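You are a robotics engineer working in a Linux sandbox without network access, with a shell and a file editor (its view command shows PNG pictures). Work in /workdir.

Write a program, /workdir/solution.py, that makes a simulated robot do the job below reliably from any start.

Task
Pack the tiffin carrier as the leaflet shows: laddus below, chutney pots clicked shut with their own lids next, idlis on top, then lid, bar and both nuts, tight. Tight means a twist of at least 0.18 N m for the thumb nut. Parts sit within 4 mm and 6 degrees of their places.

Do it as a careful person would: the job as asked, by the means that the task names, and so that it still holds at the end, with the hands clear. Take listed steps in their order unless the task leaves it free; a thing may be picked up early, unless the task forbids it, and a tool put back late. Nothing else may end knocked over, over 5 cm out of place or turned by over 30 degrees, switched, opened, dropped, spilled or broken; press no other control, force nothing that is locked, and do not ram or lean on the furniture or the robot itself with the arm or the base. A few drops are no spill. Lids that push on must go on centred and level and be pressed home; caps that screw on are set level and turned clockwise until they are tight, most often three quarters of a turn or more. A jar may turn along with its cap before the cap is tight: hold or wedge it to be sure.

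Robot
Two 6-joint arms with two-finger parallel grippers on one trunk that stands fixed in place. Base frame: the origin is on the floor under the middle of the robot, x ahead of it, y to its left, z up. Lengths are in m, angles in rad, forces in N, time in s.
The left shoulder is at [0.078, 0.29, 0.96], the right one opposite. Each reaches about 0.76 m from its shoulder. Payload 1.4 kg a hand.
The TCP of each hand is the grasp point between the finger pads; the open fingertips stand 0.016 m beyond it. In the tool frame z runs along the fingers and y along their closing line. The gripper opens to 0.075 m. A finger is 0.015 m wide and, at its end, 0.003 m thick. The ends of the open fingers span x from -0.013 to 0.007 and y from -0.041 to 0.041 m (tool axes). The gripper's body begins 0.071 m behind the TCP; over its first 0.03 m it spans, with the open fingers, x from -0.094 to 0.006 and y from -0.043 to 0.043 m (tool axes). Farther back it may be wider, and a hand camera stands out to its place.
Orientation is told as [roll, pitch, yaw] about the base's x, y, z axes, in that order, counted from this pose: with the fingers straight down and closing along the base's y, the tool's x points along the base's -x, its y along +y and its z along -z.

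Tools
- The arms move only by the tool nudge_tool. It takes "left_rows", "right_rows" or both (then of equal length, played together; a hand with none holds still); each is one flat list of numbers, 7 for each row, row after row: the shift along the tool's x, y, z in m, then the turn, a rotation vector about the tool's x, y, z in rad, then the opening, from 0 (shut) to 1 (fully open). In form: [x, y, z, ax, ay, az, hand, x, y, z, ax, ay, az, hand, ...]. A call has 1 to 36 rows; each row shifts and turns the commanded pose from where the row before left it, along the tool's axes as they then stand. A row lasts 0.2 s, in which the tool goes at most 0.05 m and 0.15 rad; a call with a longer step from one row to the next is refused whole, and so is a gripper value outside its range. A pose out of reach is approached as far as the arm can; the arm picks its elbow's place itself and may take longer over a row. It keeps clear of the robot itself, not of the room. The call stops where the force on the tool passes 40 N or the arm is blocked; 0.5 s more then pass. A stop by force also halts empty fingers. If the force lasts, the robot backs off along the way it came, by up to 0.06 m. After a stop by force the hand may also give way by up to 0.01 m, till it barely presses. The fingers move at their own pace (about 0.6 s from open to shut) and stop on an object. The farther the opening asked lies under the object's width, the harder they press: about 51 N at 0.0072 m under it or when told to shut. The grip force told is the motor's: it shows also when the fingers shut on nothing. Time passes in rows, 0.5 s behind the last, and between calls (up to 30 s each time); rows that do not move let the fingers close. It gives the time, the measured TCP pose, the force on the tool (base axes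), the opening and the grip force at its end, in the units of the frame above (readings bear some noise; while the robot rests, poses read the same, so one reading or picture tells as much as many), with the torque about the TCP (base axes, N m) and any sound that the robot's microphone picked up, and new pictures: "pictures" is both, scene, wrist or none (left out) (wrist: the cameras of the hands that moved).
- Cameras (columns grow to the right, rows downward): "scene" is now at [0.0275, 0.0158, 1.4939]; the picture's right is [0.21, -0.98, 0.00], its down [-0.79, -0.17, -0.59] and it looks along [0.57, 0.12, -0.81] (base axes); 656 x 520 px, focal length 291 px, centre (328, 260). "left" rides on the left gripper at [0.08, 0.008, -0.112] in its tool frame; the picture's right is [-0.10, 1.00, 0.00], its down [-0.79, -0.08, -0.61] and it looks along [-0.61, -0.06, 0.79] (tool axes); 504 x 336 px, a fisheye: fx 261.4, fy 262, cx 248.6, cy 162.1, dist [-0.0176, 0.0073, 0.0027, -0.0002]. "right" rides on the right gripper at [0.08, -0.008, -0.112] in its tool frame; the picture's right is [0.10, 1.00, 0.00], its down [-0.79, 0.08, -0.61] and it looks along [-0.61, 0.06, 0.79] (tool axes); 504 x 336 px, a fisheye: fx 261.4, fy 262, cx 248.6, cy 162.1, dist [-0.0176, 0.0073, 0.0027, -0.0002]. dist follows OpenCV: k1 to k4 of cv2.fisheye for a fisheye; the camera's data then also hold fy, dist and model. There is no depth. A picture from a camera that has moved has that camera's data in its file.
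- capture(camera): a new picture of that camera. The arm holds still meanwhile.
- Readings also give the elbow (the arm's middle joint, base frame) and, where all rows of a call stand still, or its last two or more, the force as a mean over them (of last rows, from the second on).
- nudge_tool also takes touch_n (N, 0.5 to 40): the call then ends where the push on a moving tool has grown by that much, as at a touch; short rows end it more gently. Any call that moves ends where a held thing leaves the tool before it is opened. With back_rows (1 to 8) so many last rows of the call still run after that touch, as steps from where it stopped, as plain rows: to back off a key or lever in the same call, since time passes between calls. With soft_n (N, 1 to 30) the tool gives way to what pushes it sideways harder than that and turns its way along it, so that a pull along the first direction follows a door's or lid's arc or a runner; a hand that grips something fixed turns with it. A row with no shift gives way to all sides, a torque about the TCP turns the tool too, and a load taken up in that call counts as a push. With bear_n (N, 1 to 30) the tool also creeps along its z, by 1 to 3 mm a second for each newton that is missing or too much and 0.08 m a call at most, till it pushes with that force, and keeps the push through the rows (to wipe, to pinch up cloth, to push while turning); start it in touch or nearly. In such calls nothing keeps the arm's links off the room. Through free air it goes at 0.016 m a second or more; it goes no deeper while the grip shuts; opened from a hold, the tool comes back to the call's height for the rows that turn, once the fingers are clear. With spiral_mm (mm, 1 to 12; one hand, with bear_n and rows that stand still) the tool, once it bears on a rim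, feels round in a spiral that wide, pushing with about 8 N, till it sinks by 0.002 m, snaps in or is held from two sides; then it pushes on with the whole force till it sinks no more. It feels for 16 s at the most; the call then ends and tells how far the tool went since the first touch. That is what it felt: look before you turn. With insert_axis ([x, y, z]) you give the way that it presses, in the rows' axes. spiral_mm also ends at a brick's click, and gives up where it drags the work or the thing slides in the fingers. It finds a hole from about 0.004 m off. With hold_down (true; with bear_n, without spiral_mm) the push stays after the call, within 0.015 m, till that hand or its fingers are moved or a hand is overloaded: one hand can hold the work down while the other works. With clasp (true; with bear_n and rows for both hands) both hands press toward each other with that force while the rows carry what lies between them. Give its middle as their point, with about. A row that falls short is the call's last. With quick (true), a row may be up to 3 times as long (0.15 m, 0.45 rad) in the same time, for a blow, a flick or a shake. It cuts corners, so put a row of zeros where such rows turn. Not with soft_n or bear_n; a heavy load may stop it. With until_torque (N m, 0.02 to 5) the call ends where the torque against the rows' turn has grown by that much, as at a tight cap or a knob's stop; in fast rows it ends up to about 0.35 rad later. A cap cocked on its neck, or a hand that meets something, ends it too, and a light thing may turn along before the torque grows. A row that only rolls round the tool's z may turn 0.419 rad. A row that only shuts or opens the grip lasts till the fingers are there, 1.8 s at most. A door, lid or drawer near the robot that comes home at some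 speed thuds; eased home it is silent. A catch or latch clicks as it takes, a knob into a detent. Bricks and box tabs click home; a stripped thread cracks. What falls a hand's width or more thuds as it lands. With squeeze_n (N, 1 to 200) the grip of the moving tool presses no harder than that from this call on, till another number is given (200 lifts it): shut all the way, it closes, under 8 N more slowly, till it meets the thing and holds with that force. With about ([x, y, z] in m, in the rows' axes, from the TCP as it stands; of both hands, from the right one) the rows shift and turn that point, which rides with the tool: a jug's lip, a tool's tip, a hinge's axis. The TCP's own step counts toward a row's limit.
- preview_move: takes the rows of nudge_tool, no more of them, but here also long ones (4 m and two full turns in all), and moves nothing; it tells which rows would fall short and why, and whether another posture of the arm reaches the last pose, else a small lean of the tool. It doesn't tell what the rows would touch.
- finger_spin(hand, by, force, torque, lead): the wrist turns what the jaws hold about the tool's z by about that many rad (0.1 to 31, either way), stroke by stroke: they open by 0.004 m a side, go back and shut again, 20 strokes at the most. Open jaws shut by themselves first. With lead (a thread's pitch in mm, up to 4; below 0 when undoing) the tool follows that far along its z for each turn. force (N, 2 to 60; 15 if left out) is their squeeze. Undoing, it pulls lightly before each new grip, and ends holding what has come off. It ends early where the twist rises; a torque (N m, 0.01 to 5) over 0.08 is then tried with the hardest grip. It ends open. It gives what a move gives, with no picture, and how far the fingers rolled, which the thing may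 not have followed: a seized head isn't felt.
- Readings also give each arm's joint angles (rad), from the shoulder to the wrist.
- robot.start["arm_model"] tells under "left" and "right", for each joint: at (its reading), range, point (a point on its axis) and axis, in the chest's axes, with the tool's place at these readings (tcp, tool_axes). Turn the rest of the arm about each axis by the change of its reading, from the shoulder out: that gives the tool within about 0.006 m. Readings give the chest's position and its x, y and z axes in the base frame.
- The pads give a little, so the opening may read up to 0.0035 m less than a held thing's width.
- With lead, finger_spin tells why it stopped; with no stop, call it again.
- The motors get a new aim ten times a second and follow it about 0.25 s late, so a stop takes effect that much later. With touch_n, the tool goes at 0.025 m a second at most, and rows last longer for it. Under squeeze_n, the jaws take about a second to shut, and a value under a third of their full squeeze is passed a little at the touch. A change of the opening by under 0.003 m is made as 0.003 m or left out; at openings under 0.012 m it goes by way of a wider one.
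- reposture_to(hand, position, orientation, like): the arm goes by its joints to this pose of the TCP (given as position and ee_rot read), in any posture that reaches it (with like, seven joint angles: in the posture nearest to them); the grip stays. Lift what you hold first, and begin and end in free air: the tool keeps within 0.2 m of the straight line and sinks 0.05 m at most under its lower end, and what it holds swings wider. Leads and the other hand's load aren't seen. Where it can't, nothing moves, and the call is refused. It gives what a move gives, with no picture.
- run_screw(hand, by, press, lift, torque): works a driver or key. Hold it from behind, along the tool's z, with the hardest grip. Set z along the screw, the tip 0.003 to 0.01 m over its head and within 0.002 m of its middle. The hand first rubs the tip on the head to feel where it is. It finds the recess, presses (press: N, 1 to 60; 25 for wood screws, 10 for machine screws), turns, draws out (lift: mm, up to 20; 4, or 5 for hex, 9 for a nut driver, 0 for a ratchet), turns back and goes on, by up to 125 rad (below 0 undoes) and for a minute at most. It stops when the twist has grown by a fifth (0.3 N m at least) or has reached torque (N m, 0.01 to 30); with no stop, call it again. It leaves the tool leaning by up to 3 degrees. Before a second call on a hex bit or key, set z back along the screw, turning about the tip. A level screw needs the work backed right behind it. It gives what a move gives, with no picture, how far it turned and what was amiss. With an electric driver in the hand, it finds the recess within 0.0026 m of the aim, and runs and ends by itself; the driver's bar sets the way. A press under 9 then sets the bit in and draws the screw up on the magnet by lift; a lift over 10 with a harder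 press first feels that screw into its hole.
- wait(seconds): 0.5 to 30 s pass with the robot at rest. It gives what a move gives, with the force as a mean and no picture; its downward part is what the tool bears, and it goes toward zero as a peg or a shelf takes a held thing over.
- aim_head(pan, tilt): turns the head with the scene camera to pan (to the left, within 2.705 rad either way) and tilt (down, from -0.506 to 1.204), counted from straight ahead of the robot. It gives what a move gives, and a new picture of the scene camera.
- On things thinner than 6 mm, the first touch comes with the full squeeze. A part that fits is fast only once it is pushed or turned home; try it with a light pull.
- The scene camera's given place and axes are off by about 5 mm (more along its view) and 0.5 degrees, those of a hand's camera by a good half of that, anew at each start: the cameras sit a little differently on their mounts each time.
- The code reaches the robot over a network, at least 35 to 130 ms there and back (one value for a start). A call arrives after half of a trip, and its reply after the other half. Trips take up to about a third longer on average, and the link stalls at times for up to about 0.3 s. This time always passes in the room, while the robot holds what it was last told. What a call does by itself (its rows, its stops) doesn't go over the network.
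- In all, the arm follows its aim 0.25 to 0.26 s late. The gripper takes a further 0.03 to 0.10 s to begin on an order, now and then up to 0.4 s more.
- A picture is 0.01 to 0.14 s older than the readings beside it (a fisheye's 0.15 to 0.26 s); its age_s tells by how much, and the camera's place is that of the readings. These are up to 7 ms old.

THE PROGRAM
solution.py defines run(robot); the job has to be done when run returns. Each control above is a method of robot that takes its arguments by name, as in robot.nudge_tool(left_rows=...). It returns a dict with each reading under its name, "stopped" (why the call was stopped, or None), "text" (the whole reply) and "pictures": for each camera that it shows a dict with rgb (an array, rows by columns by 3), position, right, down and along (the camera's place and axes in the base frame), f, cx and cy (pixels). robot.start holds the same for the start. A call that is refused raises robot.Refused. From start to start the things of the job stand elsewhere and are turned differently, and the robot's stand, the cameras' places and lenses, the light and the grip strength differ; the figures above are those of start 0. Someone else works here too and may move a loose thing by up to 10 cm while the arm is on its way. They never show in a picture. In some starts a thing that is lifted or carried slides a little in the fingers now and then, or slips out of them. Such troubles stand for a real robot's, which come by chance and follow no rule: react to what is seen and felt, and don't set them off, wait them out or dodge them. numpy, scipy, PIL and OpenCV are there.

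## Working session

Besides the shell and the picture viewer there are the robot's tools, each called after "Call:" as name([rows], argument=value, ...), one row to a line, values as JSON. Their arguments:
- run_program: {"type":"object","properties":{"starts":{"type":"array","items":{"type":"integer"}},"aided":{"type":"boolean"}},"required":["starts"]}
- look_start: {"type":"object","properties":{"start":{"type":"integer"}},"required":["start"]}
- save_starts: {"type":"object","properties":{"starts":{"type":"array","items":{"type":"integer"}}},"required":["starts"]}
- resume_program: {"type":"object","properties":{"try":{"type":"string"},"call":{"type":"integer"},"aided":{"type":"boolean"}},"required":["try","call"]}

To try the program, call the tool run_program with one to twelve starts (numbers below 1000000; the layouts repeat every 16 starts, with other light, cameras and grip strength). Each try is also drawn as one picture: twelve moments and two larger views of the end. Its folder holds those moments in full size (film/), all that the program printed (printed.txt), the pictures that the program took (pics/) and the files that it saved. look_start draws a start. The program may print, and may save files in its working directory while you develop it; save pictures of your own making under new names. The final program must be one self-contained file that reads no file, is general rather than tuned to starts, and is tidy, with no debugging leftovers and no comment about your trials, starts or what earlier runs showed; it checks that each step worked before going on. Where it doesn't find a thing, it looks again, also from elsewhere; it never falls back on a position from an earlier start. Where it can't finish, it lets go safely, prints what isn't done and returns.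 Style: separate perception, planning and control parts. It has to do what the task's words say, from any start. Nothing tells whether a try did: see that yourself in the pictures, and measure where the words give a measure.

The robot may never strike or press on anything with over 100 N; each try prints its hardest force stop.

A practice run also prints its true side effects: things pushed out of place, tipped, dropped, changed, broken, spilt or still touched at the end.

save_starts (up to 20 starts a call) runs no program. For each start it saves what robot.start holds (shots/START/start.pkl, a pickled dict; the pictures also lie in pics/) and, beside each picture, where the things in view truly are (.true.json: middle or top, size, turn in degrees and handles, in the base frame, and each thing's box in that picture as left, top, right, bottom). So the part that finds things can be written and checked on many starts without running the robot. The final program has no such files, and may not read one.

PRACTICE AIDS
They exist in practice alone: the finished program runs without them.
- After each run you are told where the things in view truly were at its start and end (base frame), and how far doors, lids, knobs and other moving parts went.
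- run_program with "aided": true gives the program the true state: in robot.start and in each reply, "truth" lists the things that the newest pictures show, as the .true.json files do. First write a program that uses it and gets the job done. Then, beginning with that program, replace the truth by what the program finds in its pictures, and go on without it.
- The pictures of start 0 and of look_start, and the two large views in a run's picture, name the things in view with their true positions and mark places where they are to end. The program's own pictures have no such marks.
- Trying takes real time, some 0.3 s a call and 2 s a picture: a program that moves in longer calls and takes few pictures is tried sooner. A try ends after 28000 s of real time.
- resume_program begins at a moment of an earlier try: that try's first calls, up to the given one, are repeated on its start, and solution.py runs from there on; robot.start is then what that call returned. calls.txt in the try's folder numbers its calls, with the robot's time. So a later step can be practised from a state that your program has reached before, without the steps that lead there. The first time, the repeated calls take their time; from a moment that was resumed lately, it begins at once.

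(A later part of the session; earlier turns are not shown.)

```bash
cd /workdir && cat src/j_pack.py
```

```text
# =====================================================================================
# The steps of the leaflet.
# =====================================================================================

SNUG_TWIST, TIGHT_TWIST = 0.12, 0.30
GRIPPING = Tolerance(0.0012, 0.002, 0.04, 0.15)


class Packer(Handler):
    def __init__(self, robot):
        super().__init__(robot)
        self.stack = []         # what has been threaded on the rods
        self.nuts = {}          # by the side of their rod
        self.busy = None

    def use(self, name):
        """The hand for the next step; the other one makes way."""
        if self.busy and self.busy != name:
            self.hands[self.busy].come_out()
            self.park(self.hands[self.busy])
            self.world.loosen(self.world.group(self.frame), on_level(0.002, 0.01))
        self.busy = name
        return self.hands[name]

    def loose(self, kind, colour=None):
        return [thing for thing in self.world.all(kind) if not thing.packed and colour in (None, thing.part.colour)]

    def look_round(self):
        self.find_layout()
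        for side in HANDS[::-1]:
            self.survey(side)
        self.planner.unknown_top = TABLE_Z
        tins = sorted(self.world.all(Tin), key=lambda tin: -self.seat_votes.get(tin, 0.0))
        for tin in tins:
            tin.part = PotTin() if tin is tins[0] else DividedTin()

    def table_edge(self, y):
        """How far ahead the table begins."""
        world, picture = self.world, self.overview()
        first_tray = min(tray.pose[0, 3] for tray in self.trays.values()) - TRAY_HALF_X
        places, wood, free = world.top_view(picture, "wood", np.array([first_tray - 0.04, y, TABLE_Z]), 0.09)
        wooden = wood.sum(1) > 0.8 * free.sum(1) + 10
        return places[wooden.argmax(), 0, 0] + 0.01 if wooden.any() else first_tray

    def work_spot(self):
        """Where both arms reach over the frame."""
        y = max(apply(self.trays["right"].pose, [-0.13, TRAY_HALF_Y, 0])[1] + 0.085, -0.06)
        spot = np.array([max(self.table_edge(y) + 0.07, 0.27), y, TABLE_Z])
        return flat_pose(*spot, bearing(spot - self.world.arms["right"].kin.shoulder) - np.pi / 2)

    def place_frame(self):
        frame, world, goal = self.frame, self.world, Goal(None, self.work_spot(), 0.03)
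        for _ in range(4):
            distance, angle = min((gap(frame.pose @ T, goal.pose) for T in frame.part.turns()), key=lambda g: g[1])
            if distance < 0.015 and angle < 0.15 and not frame.holder:
                return
            hand = self.use(frame.holder or max(HANDS, key=lambda name: self.planner.best_hold(name, [frame], [goal])[0]))
            _, turned = self.fetch(hand, [frame], [goal])
            hand.go(hand.bringing(turned.above(goal.lift)), 0.016)
            self.look(hand, 2)
            hand.way_out = hand.at[2, 3] + 0.02
            hand.straight(hand.bringing(turned.above(0.008)))
            hand.straight(hand.bringing(turned.above(-0.002)), 0.004, free=False)
            hand.let_go()
            world.set_down(frame)
            hand.come_out()
            self.locate(hand, frame)
        raise Setback("the frame does not stay where it is put")

    def thread(self, name, kind):
        """Puts a tin, the lid or the bar on the rods, down onto what is there."""
        hand, things = self.use(name), self.loose(kind)
        part = things[0].part
        z = PLATE_H + TIN_STEP * min(len(self.stack), 3) + (LID_EAR_Z if kind is Bar else 0.0)
        mouth, holes = ROD_TOP - part.hole - z, grid([-ROD_X, ROD_X], [0], [part.hole])
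        thing, goal = self.fetch(hand, things, [Goal(self.frame, pose(p=EZ * z), mouth + 0.014)])
        self.approach(hand, goal)
        self.enter(hand, goal, mouth, holes)
        self.lower(hand, goal, FAIR, 0.003)
        for covered in self.carrier():
            covered.covered = not covered.part.period
        hand.way_out = max(hand.at[2, 3] + 0.03, TABLE_Z + ROD_TOP + 0.01)
        self.leave(hand, goal.pose, np.array([0.001, 0.001, 0.0015, 0.015, 0.015, 0.012]), self.frame)
        self.stack.append(thing)

    def add_food(self, kind):
        """Puts a laddu or an idli into the free quarter of the top tin that is hardest to reach."""
        hand, tin, things = self.use("right"), self.stack[-1], self.loose(kind)
        part = things[0].part
        taken = [apply(inverse(tin.pose), thing.pose[:3, 3]) for thing in self.world.all(kind) if thing.packed]
        places = [place for place in FOOD_RING * heading((np.arange(4) + 0.5) * np.pi / 2)
                  if not any((np.sign(place[:2]) == np.sign(other[:2])).all() for other in taken)]
        quarters = [[Goal(tin, pose(p=place + EZ * (TIN_FLOOR + drop)), TIN_H + 0.008, 0.5 * drop)
                     for drop in (0.002, 0.005)] for place in places]
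        goals = min(quarters, key=lambda goals: self.planner.goal_ease(hand.name, part, goals[1], part.holds()).max())
        thing, goal = self.fetch(hand, things, goals)
        self.approach(hand, goal)
        self.lower(hand, goal, LOOSE, 0.0)
        hand.settle(hand.bringing(goal.pose), LOOSE, thing.pose[:3, 3], 3)
        rest = goal.base.pose @ pose(p=[*goal.offset[:2, 3], TIN_FLOOR])
        self.leave(hand, rest, np.array([0.003, 0.003, 0.001, 0.0, 0.0, 0.0]), tin)

    def add_pot(self, colour):
        hand, tin = self.use("right"), self.stack[-1]
        side = np.sign(tin.pose[1, 0]) * (1 if colour == "green" else -1)
        goals = [Goal(tin, pose(p=[side * SEAT_X, 0, TIN_FLOOR]), TIN_H + 0.012)]
        pot, goal = self.fetch(hand, self.loose(Pot, colour), goals)
        self.approach(hand, goal)
        self.lower(hand, goal, FAIR, 0.002)
        self.leave(hand, goal.pose, np.array([0.001, 0.001, 0.001, 0.01, 0.01, 0.0]), tin)

    def add_cap(self, colour):
        hand = self.use("right")
        pot = next(pot for pot in self.world.all(Pot) if pot.part.colour == colour)
        cap, goal = self.fetch(hand, self.loose(Cap, colour), [Goal(pot, pose(p=EZ * (POT_H - 0.004)), 0.035)])
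        self.approach(hand, goal)
        self.lower(hand, goal, CLOSE, 0.003)
        pot.covered = True
        self.leave(hand, goal.pose, np.array([0.001, 0.001, 0.002, 0.03, 0.03, 0.0]), pot)

    def click(self, colour):
        """Presses a pot's lid home with the shut fingers."""
        hand = self.use("right")
        pot, cap = (next(thing for thing in self.world.all(kind) if thing.part.colour == colour) for kind in (Pot, Cap))
        T = self.planner.best_push(hand.name, apply(cap.pose, EZ * CAP_H), [pot, cap])
        push, hand.opening = inverse(cap.pose) @ T, 0.0
        hand.go(shifted(T, 0.025 * EZ))
        self.look(hand)
        hand.way_out = hand.at[2, 3]
        hand.straight(shifted(cap.pose @ push, 0.004 * EZ))
        hand.settle(shifted(cap.pose @ push, 0.003 * EZ), LOOSE, FINGERTIP[0], 5)
        hand.straight(shifted(cap.pose @ push, -0.002 * EZ), 0.004, free=False)
        clicked = any(hand.press(force, FINGERTIP[0]) for force in (8, 14, 20, 26, 32))
        hand.come_out()
        self.world.loosen([cap], np.array([0.0005, 0.0005, 0.003, 0.02, 0.02, 0.0]))
        self.look(hand, 2)
        print("click", clicked)

    # ---- the nuts ----

    def add_nut(self, side):
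        """Sets a nut on a rod and starts it on the thread."""
        hand = self.use("right")
        rod = Goal(self.frame, pose(p=[side * ROD_X, 0, ROD_TOP - NUT_SLIDE]), NUT_SLIDE + 0.016)
        nut, _ = self.fetch(hand, self.loose(Nut), [rod])
        start, angle = self.planner.stroke(hand.name, rod.pose[:3, 3], inverse(nut.pose), hand.width + nut.part.release)
        goal = Goal(self.frame, inverse(self.frame.pose) @ start, rod.lift)
        self.approach(hand, goal)
        self.enter(hand, goal, NUT_SLIDE, np.zeros((1, 3)))
        hand.spin(-angle, nut.pose[:3, 3], 2.0)
        self.nuts[side] = nut
        hand.let_go()
        self.world.put(nut, rod.above(-PITCH * angle / (2 * np.pi)), np.array([0.0007, 0.0007, 0.0007, 0.01, 0.01, 0.0]), self.frame)
        nut.packed = True

    def nut_gap(self, nut):
        """How far a nut has yet to go down its rod."""
        return nut.pose[2, 3] - (self.frame.pose[2, 3] + ROD_TOP - NUT_SLIDE - NUT_TRAVEL)

    def reach_round(self, hand, nut, most=np.inf):
        """Brings the open fingers round a nut, ready for a stroke; gives the hand's point on its axis and the angle."""
        hand.relax()
        hand.set_grip(nut.part.width + nut.part.release, hand.squeeze)
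        strokes = [(*self.planner.stroke(hand.name, nut.pose[:3, 3], hold, hand.opening, [nut]), hold) for hold in Nut.turning_holds()]
        start, angle, hold = max(strokes, key=lambda stroke: min(stroke[1], 2.5))
        if angle < 0.5:
            raise Setback("there is no room to turn the nut")
        grip = inverse(nut.pose) @ start @ flat_pose(0, 0, 0, -max(angle - most, 0) / 2) @ hold
        point, place = inverse(hold)[:3, 3], nut.pose
        if np.linalg.norm(apply(hand.at, point) - place[:3, 3]) < 0.012:
            hand.spin(hand_coordinates(place @ grip)[5] - hand_coordinates(hand.at)[5], point)
            hand.relax()
        else:
            hand.come_out()
            hand.go(shifted(place @ grip, EZ * HOVER))
            self.confirm(hand, nut, place)
        hand.way_out = (place @ grip)[2, 3] + HOVER
        if gap(hand.at, nut.pose @ grip)[0] > 0.003:
            hand.straight(nut.pose @ grip)
        self.world.loosen(self.world.group(self.frame), on_level(0.001, 0.01))
        self.confirm(hand, nut, place)
        hand.settle(nut.pose @ grip, GRIPPING, point, 3)
        return point, min(angle, most)

    def pinch_nut(self, hand, nut, squeeze):
        hand.set_grip(0.0, squeeze)
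        if not hand.grips(nut.part):
            raise Setback("the fingers missed the nut")

    def run_down(self, side, spare):
        """Turns a nut, stroke by stroke, till it bears on the bar or is only a spare distance short of it."""
        hand, nut = self.use("right"), self.nuts[side]
        for _ in range(40):
            if self.nut_gap(nut) < spare:
                return
            point, angle = self.reach_round(hand, nut)
            self.pinch_nut(hand, nut, LIGHT_SQUEEZE)
            try:
                hand.spin(-angle, point, until_torque=SNUG_TWIST)
            except Stopped:
                if self.nut_gap(nut) < 0.002:
                    return
            else:
                nut.pose = shifted(nut.pose, -EZ * PITCH * angle / (2 * np.pi))
            self.world.loosen([nut], np.array([0, 0, 0.0002, 0, 0, 0]))
        raise Setback("the nut does not go down its rod")

    def tighten(self, side):
        """Turns a nut in small steps till the twist, beyond that of the empty hand, is well over what is asked."""
        hand, nut = self.use("right"), self.nuts[side]
        for _ in range(8):
            point, angle = self.reach_round(hand, nut, 1.4)
            idle = max(list(hand.wind(point, 0.025, 4))[1:])
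            hand.relax()
            self.pinch_nut(hand, nut, FULL_SQUEEZE)
            for twist in hand.wind(point, 0.025, int(angle / 0.025) - 4):
                print("twist %.2f %.2f" % (twist, idle), "%.3f" % hand_coordinates(hand.at)[5])
                if twist - idle > TIGHT_TWIST:
                    hand.relax()
                    hand.set_grip(nut.part.width + nut.part.release)
                    return
        raise Setback("the nut does not get tight")

    def steps(self):
        return ([("finding the parts", self.look_round), ("the frame", self.place_frame),
                 ("the first tin", self.thread, "left", DividedTin)]
                + [("a laddu", self.add_food, Laddu)] * 4
                + [("the pot tin", self.thread, "left", PotTin)]
                + [(f"the {colour} pot", self.add_pot, colour) for colour in ("green", "red")]
                + [(f"the {colour} pot's lid", step, colour) for colour in ("green", "red") for step in (self.add_cap, self.click)]
                + [("the top tin", self.thread, "left", DividedTin)]
                + [("an idli", self.add_food, Idli)] * 4
                + [("the lid", self.thread, "left", Lid), ("the bar", self.thread, "right", Bar)]
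                + [step for side in (1, -1) for step in (("a nut", self.add_nut, side), ("a nut", self.run_down, side, 0.001))]
                + [("a nut", self.run_down, side, -0.002) for side in (-1, 1)]
                + [("tightening the nuts", self.tighten, side) for side in (1, -1, 1)])
```

```bash
cd /workdir && cat src/i_steps.py src/h_job.py
```

```text
# =====================================================================================
# Handling: picking things up, fitting them, and making good what goes wrong.
# =====================================================================================

ROUGH = Tolerance(0.002, 0.005, 0.03, 0.04)
FAIR = Tolerance(0.0009, 0.0012, 0.025, 0.02)
LOOSE = Tolerance(0.001, 0.0012, 0.04, 0.1)
CLOSE = Tolerance(0.0007, 0.0015, 0.025, 0.008)
CENTRED = Tolerance(0.0005, 0.0015, 0.025, 0.1)
SLIDE = np.array([0.0006, 0.0001, 0.0006, 0.008, 0.015, 0.008])     # of a thing in the fingers, between two looks
SEARCH = [(0.0, 0.0), (0.0, 0.0), *(0.002 * heading(np.arange(4) * np.pi / 2)[:, :2]),
          *(0.0035 * heading((np.arange(4) + 0.5) * np.pi / 2)[:, :2])]


class Handler(Surveyor):
    def look(self, hand, tries=1):
        """Takes a picture; what is not where it should be is looked for near there."""
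        world, load = self.world, hand.held
        if load and load.part.period:
            world.loosen([load], SLIDE, hand.at)
        picture = hand.look(tries)
        if load and load.part.period and load.share < 0.65:
            world.regain(picture, load, 5 * SLIDE, hand.at)
        for thing in world.things:
            if thing.sight == "missed" and not (thing.packed or thing.holder or isinstance(thing.part, Tray)):
                world.refind(picture, thing)
        return picture

    def locate(self, hand, thing):
        """Looks round for a thing, first near where it was."""
        places = [(thing.pose[:3, 3], 4)] + [(other.pose[:3, 3], 3) for other in (self.trays[hand.name], self.frame)]
        for place, count in places:
            for picture in self.tour(hand, np.r_[place[:2], TABLE_Z + 0.02], (0.24, 0.36), count):
                if thing.sight == "seen" or self.world.refind(picture, thing, 0.2, place):
                    return
        raise Setback(f"the {thing} was not found")

    def confirm(self, hand, thing, place):
        """Makes sure that a thing still stands at this place."""
        self.look(hand)
        if thing.sight == "missed":
            hand.come_out()
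            self.locate(hand, thing)
        distance, angle = gap(place, thing.pose)
        if thing.sight == "missed" or distance > 0.008 or thing.part.period and angle > 0.12:
            raise Setback(f"the {thing} has been moved")

    def pick(self, hand, thing, hold):
        part, place = thing.part, thing.pose
        hand.come_out()
        hand.opening = part.width + part.spare
        hand.go(shifted(place @ hold, EZ * HOVER))
        self.confirm(hand, thing, place)
        hand.way_out = hand.at[2, 3]
        hand.straight(shifted(thing.pose @ hold, EZ * 0.001))
        hand.settle(thing.pose @ hold, FAIR, tries=6)
        self.confirm(hand, thing, place)
        hand.shut_on(thing, hold)
        hand.come_out()
        self.look(hand, 2)

    def fetch(self, hand, things, goals):
        """Picks up one of these things, unless the hand has one; gives it and its goal."""
        if not hand.held:
            self.pick(hand, *self.planner.best_hold(hand.name, things, goals)[1:])
        return hand.held, self.planner.best_goal(hand.name, hand.held, goals)

    def recover(self, hand):
        """After a setback: gets the hand into the open, and finds again what it has lost."""
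        thing = hand.held
        dropped = thing and not hand.grips(thing.part)
        if dropped:
            self.world.set_down(thing)
        hand.come_out()
        if dropped:
            self.locate(hand, thing)

    def persist(self, step, *arguments, tries=5):
        """Does a step, and tries it again after setbacks."""
        for left in range(tries)[::-1]:
            try:
                return step(*arguments)
            except Setback as setback:
                print(setback)
                if not left:
                    raise
                for hand in self.hands.values():
                    self.recover(hand)

    # ---- the carrier ----

    def carrier(self):
        return [thing for thing in self.world.things if thing.packed and not thing.covered]

    def height(self, thing, goal, points):
        """How high the highest of these points of a thing stands over its place at the goal."""
        return (apply(inverse(goal.pose) @ self.world.where(thing), points) - points)[..., 2].max()

    def approach(self, hand, goal):
        """Carries a thing to above its goal, by way of a pose from which the carrier shows."""
        hover = hand.bringing(goal.above(goal.lift))
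        shifts = [r * heading(a) + z * EZ for r, z in ((0.05, 0.005), (0.08, 0.01)) for a in np.arange(12) * np.pi / 6]
        if hand.held.part.radius > 0.05:
            view = self.planner.clearest(hand.name, np.array([shifted(hover, by) for by in shifts]), self.carrier(), hand.width)
            if view is not None:
                hand.go(view, 0.02)
                self.look(hand, 2)
        hand.go(hand.bringing(goal.above(goal.lift)), 0.02)
        self.look(hand, 2)
        hand.way_out = hand.at[2, 3]
        hand.settle(hand.bringing(goal.above(goal.lift)), ROUGH, hand.held.pose[:3, 3], 4)

    def enter(self, hand, goal, mouth, holes):
        """Brings the holes of a held part over the rods' tips, which it meets this high over its goal."""
        thing = hand.held
        point = apply(thing.pose, holes.mean(0))
        for x, y in SEARCH:
            aim = goal.moved(pose(p=[x, y, 0]))
            hand.straight(hand.bringing(aim.above(mouth + 0.004)))
            self.look(hand)
            hand.settle(hand.bringing(aim.above(mouth + 0.0035)), CLOSE if thing.part.period else CENTRED, point)
            hand.dip(0.012, point)
            self.look(hand)
            if self.height(thing, goal, holes) < mouth - 0.004:
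                return
            hand.dip(-0.012, point)
        raise Setback(f"the {thing} does not go onto the rods")

    def lower(self, hand, goal, tolerance, overshoot):
        """Takes a held thing straight down to its goal."""
        thing = hand.held
        hand.straight(hand.bringing(goal.above(0.007)), free=False)
        self.look(hand)
        hand.settle(hand.bringing(goal.above(0.006)), tolerance, thing.pose[:3, 3], 8)
        hand.straight(hand.bringing(goal.above(-overshoot)), 0.004, free=False)

    def leave(self, hand, T, spread, base):
        """Lets go of a thing, which comes to rest at about this pose on another, and looks at it."""
        thing = hand.held
        hand.let_go()
        self.world.put(thing, T, spread, base)
        thing.packed = True
        self.world.loosen(self.world.group(self.frame), on_level(0.0005, 0.004))
        hand.come_out()
        self.look(hand, 2)
# =====================================================================================
# The job.
# =====================================================================================

PARKED = {"left": (0.14, 0.48, 0.99, 0.0, 0.0, 0.9), "right": (0.21, -0.30, 1.0, 0.0, 0.0, 0.0)}
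PARTS = {"left": [(Tin(), 3), (Lid(), 1)],
         "right": [(Laddu(), 4), (Idli(), 4), (Cap("red"), 1), (Cap("green"), 1), (Pot("red"), 1), (Pot("green"), 1),
                   (Bar(), 1), (Nut(), 2)]}


class Surveyor:
    def __init__(self, robot):
        self.robot = robot
        self.world = World(robot.start)
        self.planner = Planner(self.world)
        self.hands = {name: Hand(robot, self.world, self.planner, name) for name in HANDS}
        self.trays, self.frame, self.seat_votes = {}, None, {}

    # ---- looking round ----

    def park(self, hand):
        hand.go(hand_pose(PARKED[hand.name]))

    def overview(self, pan=0.1, tilt=0.98):
        reply = self.robot.aim_head(pan=pan, tilt=tilt)
        self.hands["left"].take_readings(reply)
        picture = self.world.develop("scene", reply["pictures"]["scene"])
        self.world.observe(picture, 3)
        return picture

    def find_layout(self):
        world = self.world
        for hand in self.hands.values():
            self.park(hand)
        for pan, tilt in ((0.1, 0.98), (0.35, 0.9), (-0.2, 0.9), (0.1, 1.15)):
            picture = self.overview(pan, tilt)
            for T in world.find_trays(picture):
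                if all(gap(T, tray.pose)[0] > 0.2 for tray in world.all(Tray)):
                    world.track(picture, world.add(Tray(), T, on_level(0.01, 0.04)), 3)
            if len(world.all(Tray)) == 2:
                self.trays = dict(zip(HANDS, sorted(world.all(Tray), key=lambda tray: -tray.pose[1, 3])))
                middle = np.mean([tray.pose[:3, 3] for tray in self.trays.values()], 0)
                for T in world.find(picture, Frame(), middle, 0.24, TABLE_Z):
                    if world.ground(T[:3, 3]) == TABLE_Z:
                        self.frame = world.add(Frame(), T, on_level(0.005, 0.1))
                        self.frame.packed = True
                        world.track(picture, self.frame)
                        self.planner.unknown_top = TABLE_Z + TRAY_FLOOR + HANDLE_Z + HANDLE_R
                        return
        raise Setback("the trays and the frame were not found")

    def stock(self, side):
        return [thing for thing in self.world.things if any(thing.part is part for part, _ in PARTS[side])]

    def missing(self, side, credit=0):
        counts = [(part, count - sum(t.part is part and t.credit >= credit for t in self.world.things))
                  for part, count in PARTS[side]]
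        return [(part, count) for part, count in counts if count > 0]

    def take_stock(self, picture, side):
        world = self.world
        for thing in self.stock(side):
            if thing.credit <= 0 or thing.sight == "missed" and thing.credit < 3:
                world.remove(thing)
        for part, count in self.missing(side):
            for T in world.find(picture, part, self.trays[side].pose[:3, 3], 0.2):
                if count > 0 and world.is_vacant(part, T):
                    world.track(picture, world.add(part, T, first_spread(part)))
                    count -= 1
        for tin in world.all(Tin):
            if tin.sight == "seen":
                self.seat_votes[tin] = self.seat_votes.get(tin, 0.0) + world.seat_evidence(picture, tin)

    def tour(self, hand, point, distances, count, tries=2):
        """Yields pictures of a point from several sides."""
        for view in self.planner.viewpoints(hand.name, point, distances, count, hand.opening):
            if hand.arm.slack(view) > 0.03:
                try:
                    hand.go(view)
                except Setback:
                    continue
                yield hand.look(tries)

    def calibrate(self, side):
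        """Fixes an arm's errors by the edges of its tray, till several views in a row agree."""
        hand, tray = self.hands[side], self.trays[side]
        before = self.world.state()
        for _ in range(3):
            agreed = 0
            for count in (1, 4):
                for _ in self.tour(hand, tray.pose[:3, 3] - 0.08 * EX, (0.29, 0.38), count, 3):
                    agreed += 1 if tray.sight == "seen" and tray.share > 0.65 else -1
            if agreed >= 3:
                return
            self.world.restore(before)
        raise Setback(f"the {side} hand's camera does not show its tray where it should")

    def survey(self, side):
        """Looks at a tray from many sides: this finds its parts and calibrates the arm further."""
        hand, tray = self.hands[side], self.trays[side]
        self.calibrate(side)
        for offset, count in ((0.01, 4), (0.08, 2), (-0.03, 3), (0.1, 3), (0.03, 4)):
            for picture in self.tour(hand, tray.pose[:3, 3] + offset * EX, (0.22, 0.33), count):
                self.take_stock(picture, side)
            if not self.missing(side, credit=2):
                break
        if self.missing(side, credit=1):
            raise Setback("not found: " + ", ".join(part.name for part, _ in self.missing(side, credit=1)))
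        list(self.tour(hand, self.frame.pose[:3, 3] + 0.04 * EZ, (0.26, 0.38), 2, 3))
        self.park(hand)
```

```bash
cd /workdir && cat src/g_control.py
```

```text
# =====================================================================================
# Control. The joints are soft and stick: long moves lead each joint by its friction,
# and the last millimetre is made with short pulses.
# =====================================================================================

STIFFNESS = np.array([80.0, 80.0, 80.0, 10.0, 10.0, 10.0])
LAG = np.array([0.0, 0.0, 0.0, 0.08, 0.08, 0.08])
ROW_TIME, MOST_ROWS, ROW_DIGITS = 0.2, 36, 4
JOINT_SETS = grid(*[[0, 1]] * 6)[1:]


class Friction:
    """Learns for each joint how far its aim must lead it: a bias, and a band to either side."""

    def __init__(self, kin):
        self.kin = kin
        self.state = np.zeros((6, 2))
        self.doubt = np.tile(np.eye(2) * 0.005 ** 2, (6, 1, 1))
        self.stick = np.zeros((6, 3))       # what a pulse needs on top of that, by its direction

    def band(self, q):
        torques = np.abs(self.kin.weight_torques(q))
        return np.array([0.008, 0.005, 0.010, 0.019, 0.019, 0.015]) + torques * [0, 0.0022, 0.001, 0.004, 0.004, 0]

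    def lead(self, q, side):
        return self.state[:, 0] + side * (self.band(q) + self.state[:, 1])

    def pulse(self, q, step):
        side = np.sign(step)
        return self.lead(q, 1.1 * side) + side * self.stick[np.arange(6), side.astype(int)] + step / 0.9

    def learn_move(self, q, side, lead, travel):
        self.doubt += np.diag([(0.0003 + 0.002 * travel) ** 2, (0.0002 + 0.0015 * travel) ** 2])
        self.stick *= np.exp(-20 * travel)
        H = np.stack([np.ones(6), side], 1)
        spread = np.einsum("jab,jb->ja", self.doubt, H)
        gain = spread / ((spread * H).sum(1) + 0.002 ** 2)[:, None] * np.abs(side)[:, None]
        self.state += gain * np.clip(lead - self.lead(q, side), -0.008, 0.008)[:, None]
        self.doubt -= gain[:, :, None] * spread[:, None, :]

    def learn_pulse(self, step, moved):
        side = np.sign(step)
        short = side * (step - moved)
        short = np.where(side * moved < 0.4 * np.abs(step), np.maximum(short, 0.0025), short)
        index = np.arange(6), side.astype(int)
        self.stick[index] = np.clip(self.stick[index] + 0.55 * np.abs(side) * np.clip(short, -0.006, 0.006), -0.012, 0.014)


class Tolerance:
    """How exactly a point that rides with the hand is to be placed."""

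    def __init__(self, across, height, lean, yaw):
        self.limits = np.array([across, across, height, lean, lean, yaw])

    def error(self, at, goal, point):
        shift = apply(goal, point) - apply(at, point)
        return np.r_[shift, turn_vector(goal[:3, :3] @ at[:3, :3].T)] / self.limits


class Hand:
    def __init__(self, robot, world, planner, name):
        self.robot, self.world, self.planner, self.name = robot, world, planner, name
        self.arm = world.arms[name]
        self.friction = Friction(self.arm.kin)
        self.aim = self.arm.q       # joint angles of the commanded pose
        self.rounding = np.eye(4)   # by which the commanded pose differs from that of the aim
        self.in_step = False        # whether aim is known to be what the robot was told
        self.opening = MAX_OPENING  # as commanded
        self.squeeze = FULL_SQUEEZE
        self.reply = robot.start
        self.way_out = None         # height to which the hand must rise before it goes anywhere else

    @property
    def at(self):
        return self.arm.tool()

    @property
    def width(self):
        return self.arm.opening

    @property
    def held(self):
        return next((thing for thing in self.world.things if thing.holder == self.name), None)

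    # ---- calls ----

    def take_readings(self, reply, way=()):
        self.reply = reply
        for name, arm in self.world.arms.items():
            arm.read(reply, way if name == self.name else ())

    def synchronise(self):
        """Makes the commanded pose a known one: where the hand is."""
        T = self.arm.kin.tool(self.arm.q)
        c = [float(v) for v in hand_coordinates(T)]
        self.aim, self.rounding = self.arm.q, np.eye(4)
        try:
            self.take_readings(self.robot.reposture_to(hand=self.name, position=c[:3], orientation=c[3:],
                                                       like=[float(v) for v in np.insert(self.arm.q, 2, 0.0)]))
            self.in_step = True
        except self.robot.Refused:
            self.in_step = False

    def send(self, aims, way=(), **options):
        """Plays joint aims, one a row. Raises a Setback if the robot stops short."""
        limits, rows, last, rounding = self.arm.kin.limits, [], self.aim, self.rounding
        for aim in np.clip(aims, limits[:, 0] + 0.003, limits[:, 1] - 0.003):
            distance, angle = gap(*self.arm.kin.tool(np.array([last, aim])))
            count = int(max(distance / 0.046, angle / 0.138)) + 1
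            between = np.linspace(last, aim, count + 1)
            T = self.arm.kin.tool(between)
            for before, after, passed in zip(T, T[1:], between[1:]):
                row = np.round(move_of(inverse(before @ rounding) @ after), ROW_DIGITS)
                rounding = inverse(after) @ before @ rounding @ small_move(row)
                rows.append((row, passed, rounding))
            last = aim
        batches = np.array_split(np.arange(len(rows)), (len(rows) - 1) // MOST_ROWS + 1)
        for batch in batches:
            flat = [float(v) for i in batch for v in (*rows[i][0], self.opening / MAX_OPENING)]
            reply = self.robot.nudge_tool(**{self.name + "_rows": flat}, **options)
            stopped = reply["stopped"] or ("commanded pose is now" in reply["text"] and "it fell short")
            self.take_readings(reply, way if batch is batches[-1] and not stopped else ())
            self.aim, self.rounding = rows[batch[-1]][1:]
            if stopped:
                self.aim, self.in_step = self.arm.q, False
                raise Stopped(f"the {self.name} hand was stopped: {stopped}")
            if self.held and not self.grips(self.held.part):
                raise Setback(f"the {self.held} slipped out of the {self.name} hand")

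    # ---- moves ----

    def exert(self, q, force, point):
        """Lead of the joints with which a point of the hand pushes with a force."""
        T, P, A = self.arm.kin.chain(q)
        lever = (T[..., :3, :3] @ point + T[..., :3, 3])[..., None, :] - P
        return (np.cross(lever, force) * A).sum(-1) / STIFFNESS

    def bearing_load(self, q):
        """Lead of the joints that carries what the hand holds."""
        thing = self.held
        return self.exert(q, thing.part.weight * EZ, thing.pose[:3, 3]) if thing else 0 * q

    def relaxed(self, q):
        """The aim at which no joint strains against its friction."""
        return q + self.friction.lead(q, 0) + self.bearing_load(q)

    def joint_way(self, poses):
        """The readings that take the real hand through poses."""
        arm, way, flank = self.arm, [self.arm.q], self.arm.side
        for T in poses:
            flank = arm.side_after(flank, arm.solve(T, flank) - way[-1])
            way.append(arm.solve(T, flank))
            if arm.kin.slack(way[-1]) < -0.07:
                raise Setback(f"the {self.name} hand cannot reach that far")
        return np.array(way)

    def follow(self, poses, free=True):
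        """Takes the real hand through poses, one a row; free says that it touches nothing."""
        self.follow_joints(self.joint_way(poses), free)

    def aims_along(self, way):
        """A smoothed way, the side toward which each joint moves on it, and the aims that lead along it."""
        way = np.vstack([way, way[-1], way[-1]])
        way[1:-1] = (way[:-2] + 2 * way[1:-1] + way[2:]) / 4
        steps, sides = np.diff(way, axis=0), [np.zeros(6)]
        for before, step in zip([steps[0], *steps], steps):
            turning = (before * sides[-1] > 0.003) & (step * sides[-1] < 0)
            sides.append(np.clip(sides[-1] + np.where(turning, 0, step / 0.0015), -1, 1))
        way, sides = way[1:], np.array(sides[1:])
        return way, sides, way + self.friction.lead(way, sides) + self.bearing_load(way) + LAG * steps / ROW_TIME

    def follow_joints(self, way, free=True):
        before, (way, sides, aims) = self.arm.q, self.aims_along(way)
        steps = np.diff(way, axis=0, prepend=[before])
        self.send(np.vstack([aims, aims[-1], self.relaxed(way[-1])]), way[:-4])
        steady = (np.abs(sides[-7:].sum(0)) == len(sides[-7:])) & (np.abs(steps[-8:].sum(0)) > 0.006) & free
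        self.friction.learn_move(self.arm.q, sides[-1] * steady, aims[-1] - self.bearing_load(way[-1]) - self.arm.q,
                                 min(np.linalg.norm(way[-1] - before), 1.0))

    def go(self, goal, pace=0.028):
        """Goes to a pose by a clear way."""
        if not self.in_step:
            self.synchronise()
        opening = max(self.width, self.opening)
        self.follow(self.planner.timed(self.name, self.planner.route(self.name, goal, opening), opening, pace))

    def straight(self, goal, pace=0.012, free=True):
        way = np.array([hand_coordinates(self.at), hand_coordinates(goal)])
        self.follow(self.planner.timed(self.name, way, self.width, pace), free)

    def dip(self, depth, point):
        """Lowers a point of the hand by the shoulder alone, so that the other joints stay where they are."""
        T, P, A = self.arm.kin.chain(self.arm.q)
        step = -depth / np.cross(A[1], apply(T, point) - P[1])[2]
        self.follow_joints(self.arm.q + np.linspace(0, step, int(abs(depth) / 0.002) + 2)[:, None] * np.eye(6)[1], False)

    def spin(self, angle, point, push=0.0, **options):
        """Turns the hand about the upright through one of its points, pushing down; it stays strained."""
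        start, steps = self.at, np.r_[0.3, np.ones(int(abs(angle) / 0.125)), 0.5, 0.2]
        poses = [turned_about(start, apply(start, point), EZ * angle * t) for t in np.cumsum(steps) / steps.sum()]
        way, _, aims = self.aims_along(self.joint_way(poses))
        self.send(aims + self.exert(way, -EZ * push, point), way[:-3], **options)

    def twist(self, point):
        """Clockwise torque of the motors about the upright through a point of the hand, their friction included."""
        lever = -self.at[:3, :3] @ point
        return self.reply[self.name + "_torque"][2] + np.cross(lever, self.reply[self.name + "_ft_force"])[2]

    def wind(self, point, step, count):
        """Turns clockwise about the upright through a point in small steps, and yields the twist after each."""
        start = self.at
        way = self.joint_way([turned_about(start, apply(start, point), -EZ * step * (i + 1)) for i in range(count)])
        for q in way[1:]:
            self.send([q + self.friction.lead(q, np.clip((q - way[0]) / 0.004, -1, 1))] * 2)
            yield self.twist(point)

    def relax(self):
        if not self.in_step:
            self.synchronise()
        self.send([self.relaxed(self.arm.q)])

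    def pulse(self, step):
        """Moves joints by a few mrad; those whose step is zero stay put."""
        before = self.arm.q
        aim = before + self.friction.pulse(before, step) + self.bearing_load(before)
        self.send([aim, aim, self.relaxed(before + step)])
        self.friction.learn_pulse(step, self.arm.q - before)

    def best_step(self, error, tolerance, point):
        """The pulse that leaves the least error, seeing that each joint that moves adds scatter."""
        arm = self.arm
        T, P, A = arm.kin.chain(arm.q)
        J = np.vstack([np.cross(A, apply(T, point) - P).T, A.T]) / tolerance.limits[:, None]
        weights = (J ** 2).sum(0)
        Js = J * JOINT_SETS[:, None, :]
        steps = np.linalg.solve(Js.transpose(0, 2, 1) @ Js + np.diag(0.02 * weights), (error @ Js)[..., None])[..., 0]
        costs = (((error - steps @ J.T) ** 2).sum(1) + (weights * (0.0007 ** 2 * JOINT_SETS + (0.25 * steps) ** 2)).sum(1))
        step = np.clip(steps[costs.argmin()], -0.015, 0.015)
        return step + (arm.side_after(arm.side, np.sign(step)) - arm.side) * arm.errors[ArmModel.PLAY]

    def settle(self, goal, tolerance, point=np.zeros(3), tries=12):
        """Corrects the pose till a point of the hand is within the tolerance."""
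        stick, stuck = self.friction.stick.copy(), 0
        while True:
            error = tolerance.error(self.at, goal, point)
            if max(np.hypot(*error[:2]), *np.abs(error[2:])) < 1:
                return True
            if stuck == 2:
                self.friction.stick = stick
            if stuck == 2 or tries == 0:
                return False
            self.pulse(self.best_step(error, tolerance, point))
            left, tries = np.linalg.norm(tolerance.error(self.at, goal, point)), tries - 1
            stuck = stuck + 1 if left > max(0.8 * np.linalg.norm(error), 3) else 0

    def set_grip(self, opening, squeeze=FULL_SQUEEZE):
        if not self.in_step:
            self.synchronise()
        self.opening = float(np.clip(opening, 0.0, MAX_OPENING))
        options = {} if squeeze == self.squeeze else {"squeeze_n": squeeze}
        self.squeeze = squeeze
        self.send([self.aim] * 2, **options)

    def look(self, tries=1):
        picture = self.world.develop(self.name, self.robot.capture(camera=self.name)["pictures"][self.name])
        self.world.observe(picture, tries)
        return picture

    # ---- holding ----

    def bringing(self, T):
        """The pose of the hand that brings what it holds to T."""
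        return T @ inverse(self.held.pose)

    def grips(self, part):
        return max(part.width - 0.006, 0.4 * part.width) < self.width < part.width + 0.004

    def shut_on(self, thing, hold):
        """Shuts the fingers, which draws the thing to their middle."""
        self.set_grip(0.0, thing.part.squeeze)
        if not self.grips(thing.part):
            raise Setback(f"the {self.name} hand did not get hold of the {thing}")
        self.world.hand_over(thing, self.name)
        thing.pose = shifted(thing.pose, -EY * (thing.pose @ hold)[1, 3])
        self.world.loosen([thing], np.array([0.0004, 0.001, 0.0004, 0.03, 0.015, 0.03]), self.at)

    def let_go(self):
        thing = self.held
        self.world.hand_over(thing, None)
        self.relax()
        self.set_grip(max(self.width, thing.part.width) + thing.part.release, self.squeeze)

    def rise(self, height):
        self.straight(shifted(self.at, EZ * height))

    def come_out(self):
        """Rises from where the hand has reached into."""
        if not self.in_step:
            self.synchronise()
        if self.way_out is not None:
            if self.opening == 0 and self.width > 0.003 and not self.held:
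                self.relax()
                self.set_grip(self.width + 0.012, self.squeeze)
            self.rise(max(self.way_out - self.at[2, 3], 0.003))
            self.way_out = None

    def press(self, force, point):
        """Pushes down with a point of the hand and eases off again; tells whether there was a click."""
        q = self.arm.q
        leads = np.array([self.exert(q, -EZ * force * share, point) for share in (0.15, 0.3, 0.5, 0.7, 0.85, 1, 1, 1, 0.6, 0.3, 0)])
        self.send(self.relaxed(q) + leads)
        return "snap" in self.reply["text"] or "click" in self.reply["text"]
```

```bash
cd /workdir && cat src/f_plan.py
```

```text
# =====================================================================================
# Planning: room for the hand, ways between poses, viewpoints, and how to hold things.
# A hand pose is planned as x, y, z, roll, pitch, yaw (see hand_pose).
# =====================================================================================

AMPLE_ROOM = 0.03
HOVER = 0.035           # a hand stops this far above a thing to look at it
ARM_LENGTH = 0.3        # weighs a turn of the hand against a shift
TRUNK_FRONT, TRUNK_TOP = 0.10, 1.0
SIDE_ROOM = {"left": 0.25, "right": 0.10}   # how far past the outer edge of the trays an arm may swing
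BACK_ROOM = 0.07                            # and how far past their far edge


def spheres_round(cans):
    """Small spheres along the lower and upper edges of cans."""
    rings = [ring(np.array([x, y, z]), r - 0.002, "", max(6, int(r / 0.0016)))[0]
             for x, y, _, r, bottom, top in cans for z in {bottom + 0.002, max(top - 0.002, bottom + 0.002)}]
    points = np.vstack(rings)
    return np.c_[points, np.full(len(points), 0.002)]


def distance_to_cans(spheres, cans):
    """Least gap between each set of spheres and the cans, which count as standing on the table."""
    flat = np.float32(spheres.reshape(-1, 4))
    gaps = np.full(len(flat), AMPLE_ROOM, np.float32)
    index = np.arange(len(flat))
    x, y, z, r = flat.T
    for cx, cy, inner, outer, _, top in np.float32(cans[np.argsort(-cans[:, 5])]):
        low = z - r < top + AMPLE_ROOM
        if not low.all():
            index, x, y, z, r = (a[low] for a in (index, x, y, z, r))
        rho = np.sqrt((x - cx) ** 2 + (y - cy) ** 2)
        near = np.flatnonzero(rho - r < outer + AMPLE_ROOM)
        side = np.maximum(rho[near] - outer, inner - rho[near] if inner > 0 else -1)
        above = z[near] - top
        here = np.hypot(np.maximum(side, 0), np.maximum(above, 0)) + np.minimum(np.maximum(side, above), 0) - r[near]
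        gaps[index[near]] = np.minimum(gaps[index[near]], here)
    return gaps.reshape(spheres.shape[:-1]).min(-1)


def screened(points, eye, spheres):
    """Which points lie behind a sphere, seen from the eye."""
    rays, centres = unit(points - eye), spheres[:, :3] - eye
    along = np.clip(rays @ centres.T, 0, np.linalg.norm(points - eye, axis=1)[:, None])
    return ((centres ** 2).sum(1) - 2 * along * (rays @ centres.T) + along ** 2 < (spheres[:, 3] + 0.004) ** 2).any(1)


def path_length(way):
    steps = np.diff(way, axis=-2)
    return np.maximum(np.linalg.norm(steps[..., :3], axis=-1), ARM_LENGTH * np.linalg.norm(steps[..., 3:], axis=-1))


def subdivided(way, parts):
    t = (np.arange(parts) / parts)[:, None]
    legs = way[..., :-1, None, :] * (1 - t) + way[..., 1:, None, :] * t
    return np.concatenate([legs.reshape(way.shape[:-2] + (-1, 6)), way[..., -1:, :]], -2)


class Goal:
    """A place for a thing, on another thing or else in the base frame; it is reached from this far above."""

    def __init__(self, base, offset, lift, cost=0.0):
        self.base, self.offset, self.lift, self.cost = base, offset, lift, cost

    @property
    def pose(self):
        return self.base.pose @ self.offset if self.base else self.offset

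    def moved(self, by):
        return Goal(self.base, self.offset @ by, self.lift, self.cost)

    def above(self, height):
        return self.pose @ pose(p=EZ * height)


class Planner:
    def __init__(self, world):
        self.world = world
        self.unknown_top = TABLE_Z + ROD_TOP     # things not found yet may stand this high
        self.dice = np.random.default_rng(0)

    def load(self, hand):
        """Spheres round what the hand holds, in its tool frame."""
        held = [thing for thing in self.world.things if thing.holder == hand]
        return np.vstack([np.zeros((0, 4))] + [carried(t.pose, spheres_round(t.part.cans())) for t in held])

    def obstacles(self, hand, without=()):
        world = self.world
        without = [*without] + [thing for thing in world.things if thing.holder == hand]
        cans = [world.cans(without)] + [placed_cans(thing.part.fittings(), thing.pose) for thing in world.things
                                        if thing.packed and thing not in without]
        x, y = np.linspace(-1, 1, 21) * (TRAY_HALF_X - 0.006), np.linspace(-1, 1, 21) * (TRAY_HALF_Y - 0.006)
        rim = np.vstack([grid(x, y[[0, -1]], [0]), grid(x[[0, -1]], y, [0])])
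        for tray in world.all(Tray):
            cans.append(np.c_[apply(tray.pose, rim)[:, :2], np.tile([0, 0.008, 0, TABLE_Z + TRAY_RIM - 0.004], (len(rim), 1))])
        cans.append([[*arm.kin.shoulder[:2], 0, 0.055, 0, 1.05] for arm in world.arms.values()])
        return np.vstack(cans)

    def room(self, hand, T, opening, cans, load=np.zeros((0, 4))):
        """For each of a stack of hand poses: the least gap to anything, and the joints' slack."""
        arm = self.world.arms[hand]
        q = arm.solve(T)
        slack, gaps = arm.kin.slack(q), np.full(T.shape[:-2], -AMPLE_ROOM)
        reached = slack > -0.2
        own = carried(T[reached], np.vstack([hand_spheres(opening), load]))
        links = arm.link_spheres(q[reached])
        lowest = (own[..., 2] - own[..., 3]).min(-1)
        over_table = lowest - self.unknown_top
        over_table = np.where((self.unknown_top > TABLE_Z) | (over_table < 0), over_table, 3 * over_table)
        trunk = (np.maximum(own[..., 0] - TRUNK_FRONT, own[..., 2] - TRUNK_TOP) - own[..., 3]).min(-1)
        whole = np.concatenate([own[:, ::6], own[:, -len(load) - 12:], links], 1)
        gaps[reached] = np.min([distance_to_cans(own, cans), distance_to_cans(links[:, 9:], cans), over_table, trunk,
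                                self.inside_bounds(whole), self.from_other_arm(hand, whole)], 0)
        return gaps, slack

    def inside_bounds(self, spheres):
        trays = np.array([tray.pose[:2, 3] for tray in self.world.all(Tray)])
        if len(trays) < 2:
            return np.full(len(spheres), AMPLE_ROOM)
        x, y, z, r = np.moveaxis(spheres, -1, 0)
        left = trays[:, 1].max() + TRAY_HALF_Y + SIDE_ROOM["left"] - y
        right = y - (trays[:, 1].min() - TRAY_HALF_Y - SIDE_ROOM["right"])
        back = trays[:, 0].max() + TRAY_HALF_X + BACK_ROOM - x
        return (np.minimum(np.minimum(left, right), back) - r).min(-1) + 0.02

    def from_other_arm(self, hand, spheres):
        other = self.world.arms[other_hand(hand)].spheres()
        other = np.vstack([other[:-30:5], other[-30:]])
        gaps = np.full(len(spheres), AMPLE_ROOM)
        near = np.flatnonzero(np.abs(spheres[..., 1, None] - np.percentile(other[:, 1], [0, 50, 100])).min((1, 2)) < 0.14)
        for chunk in np.array_split(near, len(near) // 200 + 1):
            part = spheres[chunk]
            squares = ((part[..., :3] ** 2).sum(-1)[..., None] + (other[:, :3] ** 2).sum(-1)
                       - 2 * part[..., :3] @ other[:, :3].T)
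            gaps[chunk] = (np.sqrt(np.abs(squares)) - part[..., 3:] - other[:, 3]).min((1, 2), initial=1.0) - 0.01
        return gaps

    def route(self, hand, goal, opening):
        """Corners of a clear way from where the hand is to the goal; a load is kept about level."""
        ends = np.array([hand_coordinates(self.world.arms[hand].tool()), hand_coordinates(goal)])
        cans, load = self.obstacles(hand), self.load(hand)
        end_gaps, end_slack = self.room(hand, hand_pose(ends), opening, cans, load)
        if end_slack[1] < -0.02:
            raise Setback(f"the {hand} hand cannot reach that far")
        end_slack = np.maximum(end_slack, -0.05)

        def fault(ways, parts):
            poses = subdivided(ways, parts)
            gaps, slack = self.room(hand, hand_pose(poses), opening, cans, load)
            away = [np.linalg.norm(poses[..., :3] - end[:3], axis=-1) for end in ends]
            wanted = np.minimum(np.minimum(*(g - 0.002 + 0.2 * d for g, d in zip(end_gaps, away))), 0.018)
            return np.maximum((wanted - gaps).max(-1), 0) + 0.4 * np.maximum(min(0.06, *end_slack) - 0.005 - slack.min(-1), 0)

        if fault(ends[None], 30)[0] == 0:
            return ends
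        middle = ends + [[0.15], [-0.15]] * (ends[1] - ends[0]) + [0, 0, 0.03, 0, 0, 0]
        spread = np.tile([0.06, 0.05, 0.05, 0.0, 0.05 if len(load) else 0.2, 0.3], (2, 1))
        best, least = None, np.inf
        for round_ in range(9):
            corners = middle + spread * self.dice.normal(size=(50, 2, 6)) * self.dice.uniform(0.2, 1.2, (50, 1, 1))
            ways = np.concatenate([np.tile(ends[:1], (50, 1, 1)), corners, np.tile(ends[1:], (50, 1, 1))], 1)
            faults = fault(ways, 10)
            costs = 40 * faults + path_length(ways).sum(-1)
            order = np.argsort(costs)
            if costs[order[0]] < least:
                best, least, left_over = ways[order[0]], costs[order[0]], faults[order[0]]
            if left_over == 0 and round_ >= 1:
                break
            middle, spread = (best[1:3] + corners[order[:5]].mean(0)) / 2, spread * 0.85
        if left_over > 0.008:
            raise Setback(f"the {hand} hand finds no clear way")
        return best

    def timed(self, hand, way, opening, pace):
        """One pose for each row: slow where there is little room and toward the ends."""
        dense = subdivided(way, 24)
        along = np.r_[0, np.cumsum(path_length(dense))]
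        gaps = self.room(hand, hand_pose(dense), opening, self.obstacles(hand), self.load(hand))[0]
        limits = np.clip(gaps, min(0.006, pace), pace)
        limits = (limits + 0.4 * np.abs(along[:, None] - along)).min(1)
        marks = [0.0]
        while marks[-1] < along[-1]:
            ease = min(0.004 + 0.7 * marks[-1], 0.0012 + 0.55 * (along[-1] - marks[-1]))
            marks.append(min(marks[-1] + min(np.interp(marks[-1], along, limits), ease), along[-1]))
        return hand_pose(np.array([np.interp(marks[1:] or [0.0], along, column) for column in dense.T]).T)

    def poses_facing(self, hand, point, distances, opening, n=1200):
        """Hand poses with room round them, drawn at random, from which its camera looks toward a point."""
        arm, draw = self.world.arms[hand], self.dice.uniform
        outward = bearing(point - arm.kin.shoulder)
        R = (about(2, outward + draw(-0.4, 0.4, n)) @ about(1, -draw(-0.2, 0.6, n))
             @ about(0, draw(-0.25, 0.25, n)) @ about(2, draw(-1.3, 1.3, n)) @ FINGERS_DOWN)
        rays = unit([-0.33, 0, 0.94]) * draw(*distances, (n, 1))
        T = np.tile(np.eye(4), (n, 1, 1))
        T[:, :3, :3] = R
        T[:, :3, 3] = point - (R @ (arm.mount()[:3, 3] + rays)[..., None])[..., 0]
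        T = T[(arm.slack(T) > 0.1) & ((R @ unit(rays)[..., None])[:, 2, 0] < -0.35)]
        return T[self.room(hand, T, opening, self.obstacles(hand), self.load(hand))[0] > 0.025]

    def clearest(self, hand, T, things, opening):
        """Of a stack of hand poses, the one with room round it from which most of these things show."""
        world, arm = self.world, self.world.arms[hand]
        gaps, slack = self.room(hand, T, opening, self.obstacles(hand), self.load(hand))
        held = [thing for thing in world.things if thing.holder == hand]

        def shown(tool):
            camera, count = tool @ arm.mount(), 0
            spheres = carried(tool, hand_spheres(opening)[:-len(CAMERA_BOOM)])
            cans = np.vstack([world.cans(held)] + [placed_cans(thing.part.cans(), tool @ thing.pose) for thing in held])
            for thing in things:
                points = apply(thing.pose, joined(thing.part.outline(apply(inverse(thing.pose), camera[:3, 3])))[0])
                count += ((np.abs(unit(apply(inverse(camera), points))[:, :2]) < (0.75, 0.55)).all(1)
                          & ~screened(points, camera[:3, 3], spheres) & ~hidden(points, camera[:3, 3], cans, -0.0007)).sum()
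            return count

        return max(T[(gaps > 0.012) & (slack > 0.05)], key=shown, default=None)

    def viewpoints(self, hand, point, distances, count, opening=MAX_OPENING):
        """Hand poses, as unlike each other as may be, from which its camera has a point in plain view."""
        arm, T = self.world.arms[hand], self.poses_facing(hand, point, distances, opening)
        if len(T) == 0:
            return []
        q = arm.solve(T) * [2, 2, 2, 1.5, 1.5, 0.7]
        chosen = [np.linalg.norm(q - np.median(q, 0), axis=1).argmin()]
        while len(chosen) < count:
            chosen.append(np.linalg.norm(q[:, None] - q[chosen], axis=2).min(1).argmax())
        tour = chosen[:1]
        while set(chosen) - set(tour):
            tour.append(min(set(chosen) - set(tour), key=lambda i: np.linalg.norm(q[i] - q[tour[-1]])))
        return list(T[tour])

    def ease(self, hand, T, opening, cans, lift):
        """How well poses suit the hand, as a gap in m: room round it, and reach there and lifted."""
        arm = self.world.arms[hand]
        raised = T.copy()
        raised[..., 2, 3] += lift
        q = arm.solve(T)
        ease = 0.1 * np.minimum(arm.kin.slack(q), arm.slack(raised) + 0.02) - 0.001
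        fit = ease > 0
        ease[fit] = np.minimum(ease[fit], self.room(hand, T[fit], opening, cans)[0])
        awkward = 0.0003 * np.nan_to_num(4 * q[..., 4] ** 2 + q[..., 5] ** 2) + 0.014 * (1 + T[..., 2, 2])
        return np.minimum(ease, 0.009 + 0.1 * ease) - awkward * np.clip(ease / 0.01, 0.2, 1.0)

    def goal_ease(self, hand, part, goal, holds, without=()):
        """Ease of each hold at a goal, for each turn of the part."""
        T = goal.pose @ part.turns()[:, None] @ holds
        return self.ease(hand, T, part.width + part.release, self.obstacles(hand, without), goal.lift) - goal.cost

    def best_hold(self, hand, things, goals):
        """The ease, the thing and the hold (in its frame) that suit the hand best for one of the goals."""
        part, choices = things[0].part, []
        holds, turns = part.holds(), part.turns()
        at_goal = np.max([self.goal_ease(hand, part, goal, holds, things).max(0) for goal in goals], 0)
        for thing in things:
            at_start = self.ease(hand, thing.pose @ turns[:, None] @ holds, part.width + part.spare,
                                 self.obstacles(hand, [thing]), HOVER)
            ease = -0.003 * np.logaddexp(-at_start.max(0) / 0.003, -at_goal / 0.003)
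            best = ease.argmax()
            choices.append((ease[best], thing, turns[at_start[:, best].argmax()] @ holds[best]))
        return max(choices, key=lambda choice: choice[0])

    def best_push(self, hand, top, without):
        """The pose of the shut hand that has its fingertips' corner on a point, to push it down."""
        T = hand_pose(grid([top[0]], [top[1]], [top[2]], [0], [-0.2, -0.3, -0.4], np.arange(24) * np.pi / 12))
        T = T @ pose(p=-FINGERTIP[0])
        return T[self.ease(hand, T, 0.0, self.obstacles(hand, without), HOVER).argmax()]

    def stroke(self, hand, place, hold, opening, without=()):
        """The longest clockwise turn that a hand can make round a place: the place's pose at its start, and its angle."""
        outward = bearing(place - self.world.arms[hand].kin.shoulder) - hand_coordinates(hold)[5]
        T = np.array([flat_pose(*place, outward + yaw) for yaw in np.linspace(-1.7, 1.7, 69)])
        gaps, slack = self.room(hand, T @ hold, opening, self.obstacles(hand, without))
        runs = ndimage.label((gaps > 0.002) & (slack > 0.12))[0]
        longest = np.flatnonzero(runs == np.bincount(runs, runs > 0).argmax())
        return T[longest[-1]], 0.05 * (len(longest) - 1) * runs.any()

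    def best_goal(self, hand, thing, goals):
        """The goal for a held thing, and its turn there, that suit the hand best."""
        ease = np.array([self.goal_ease(hand, thing.part, goal, inverse(thing.pose)[None])[:, 0] for goal in goals])
        i, j = np.unravel_index(ease.argmax(), ease.shape)
        return goals[i].moved(thing.part.turns()[j])
```

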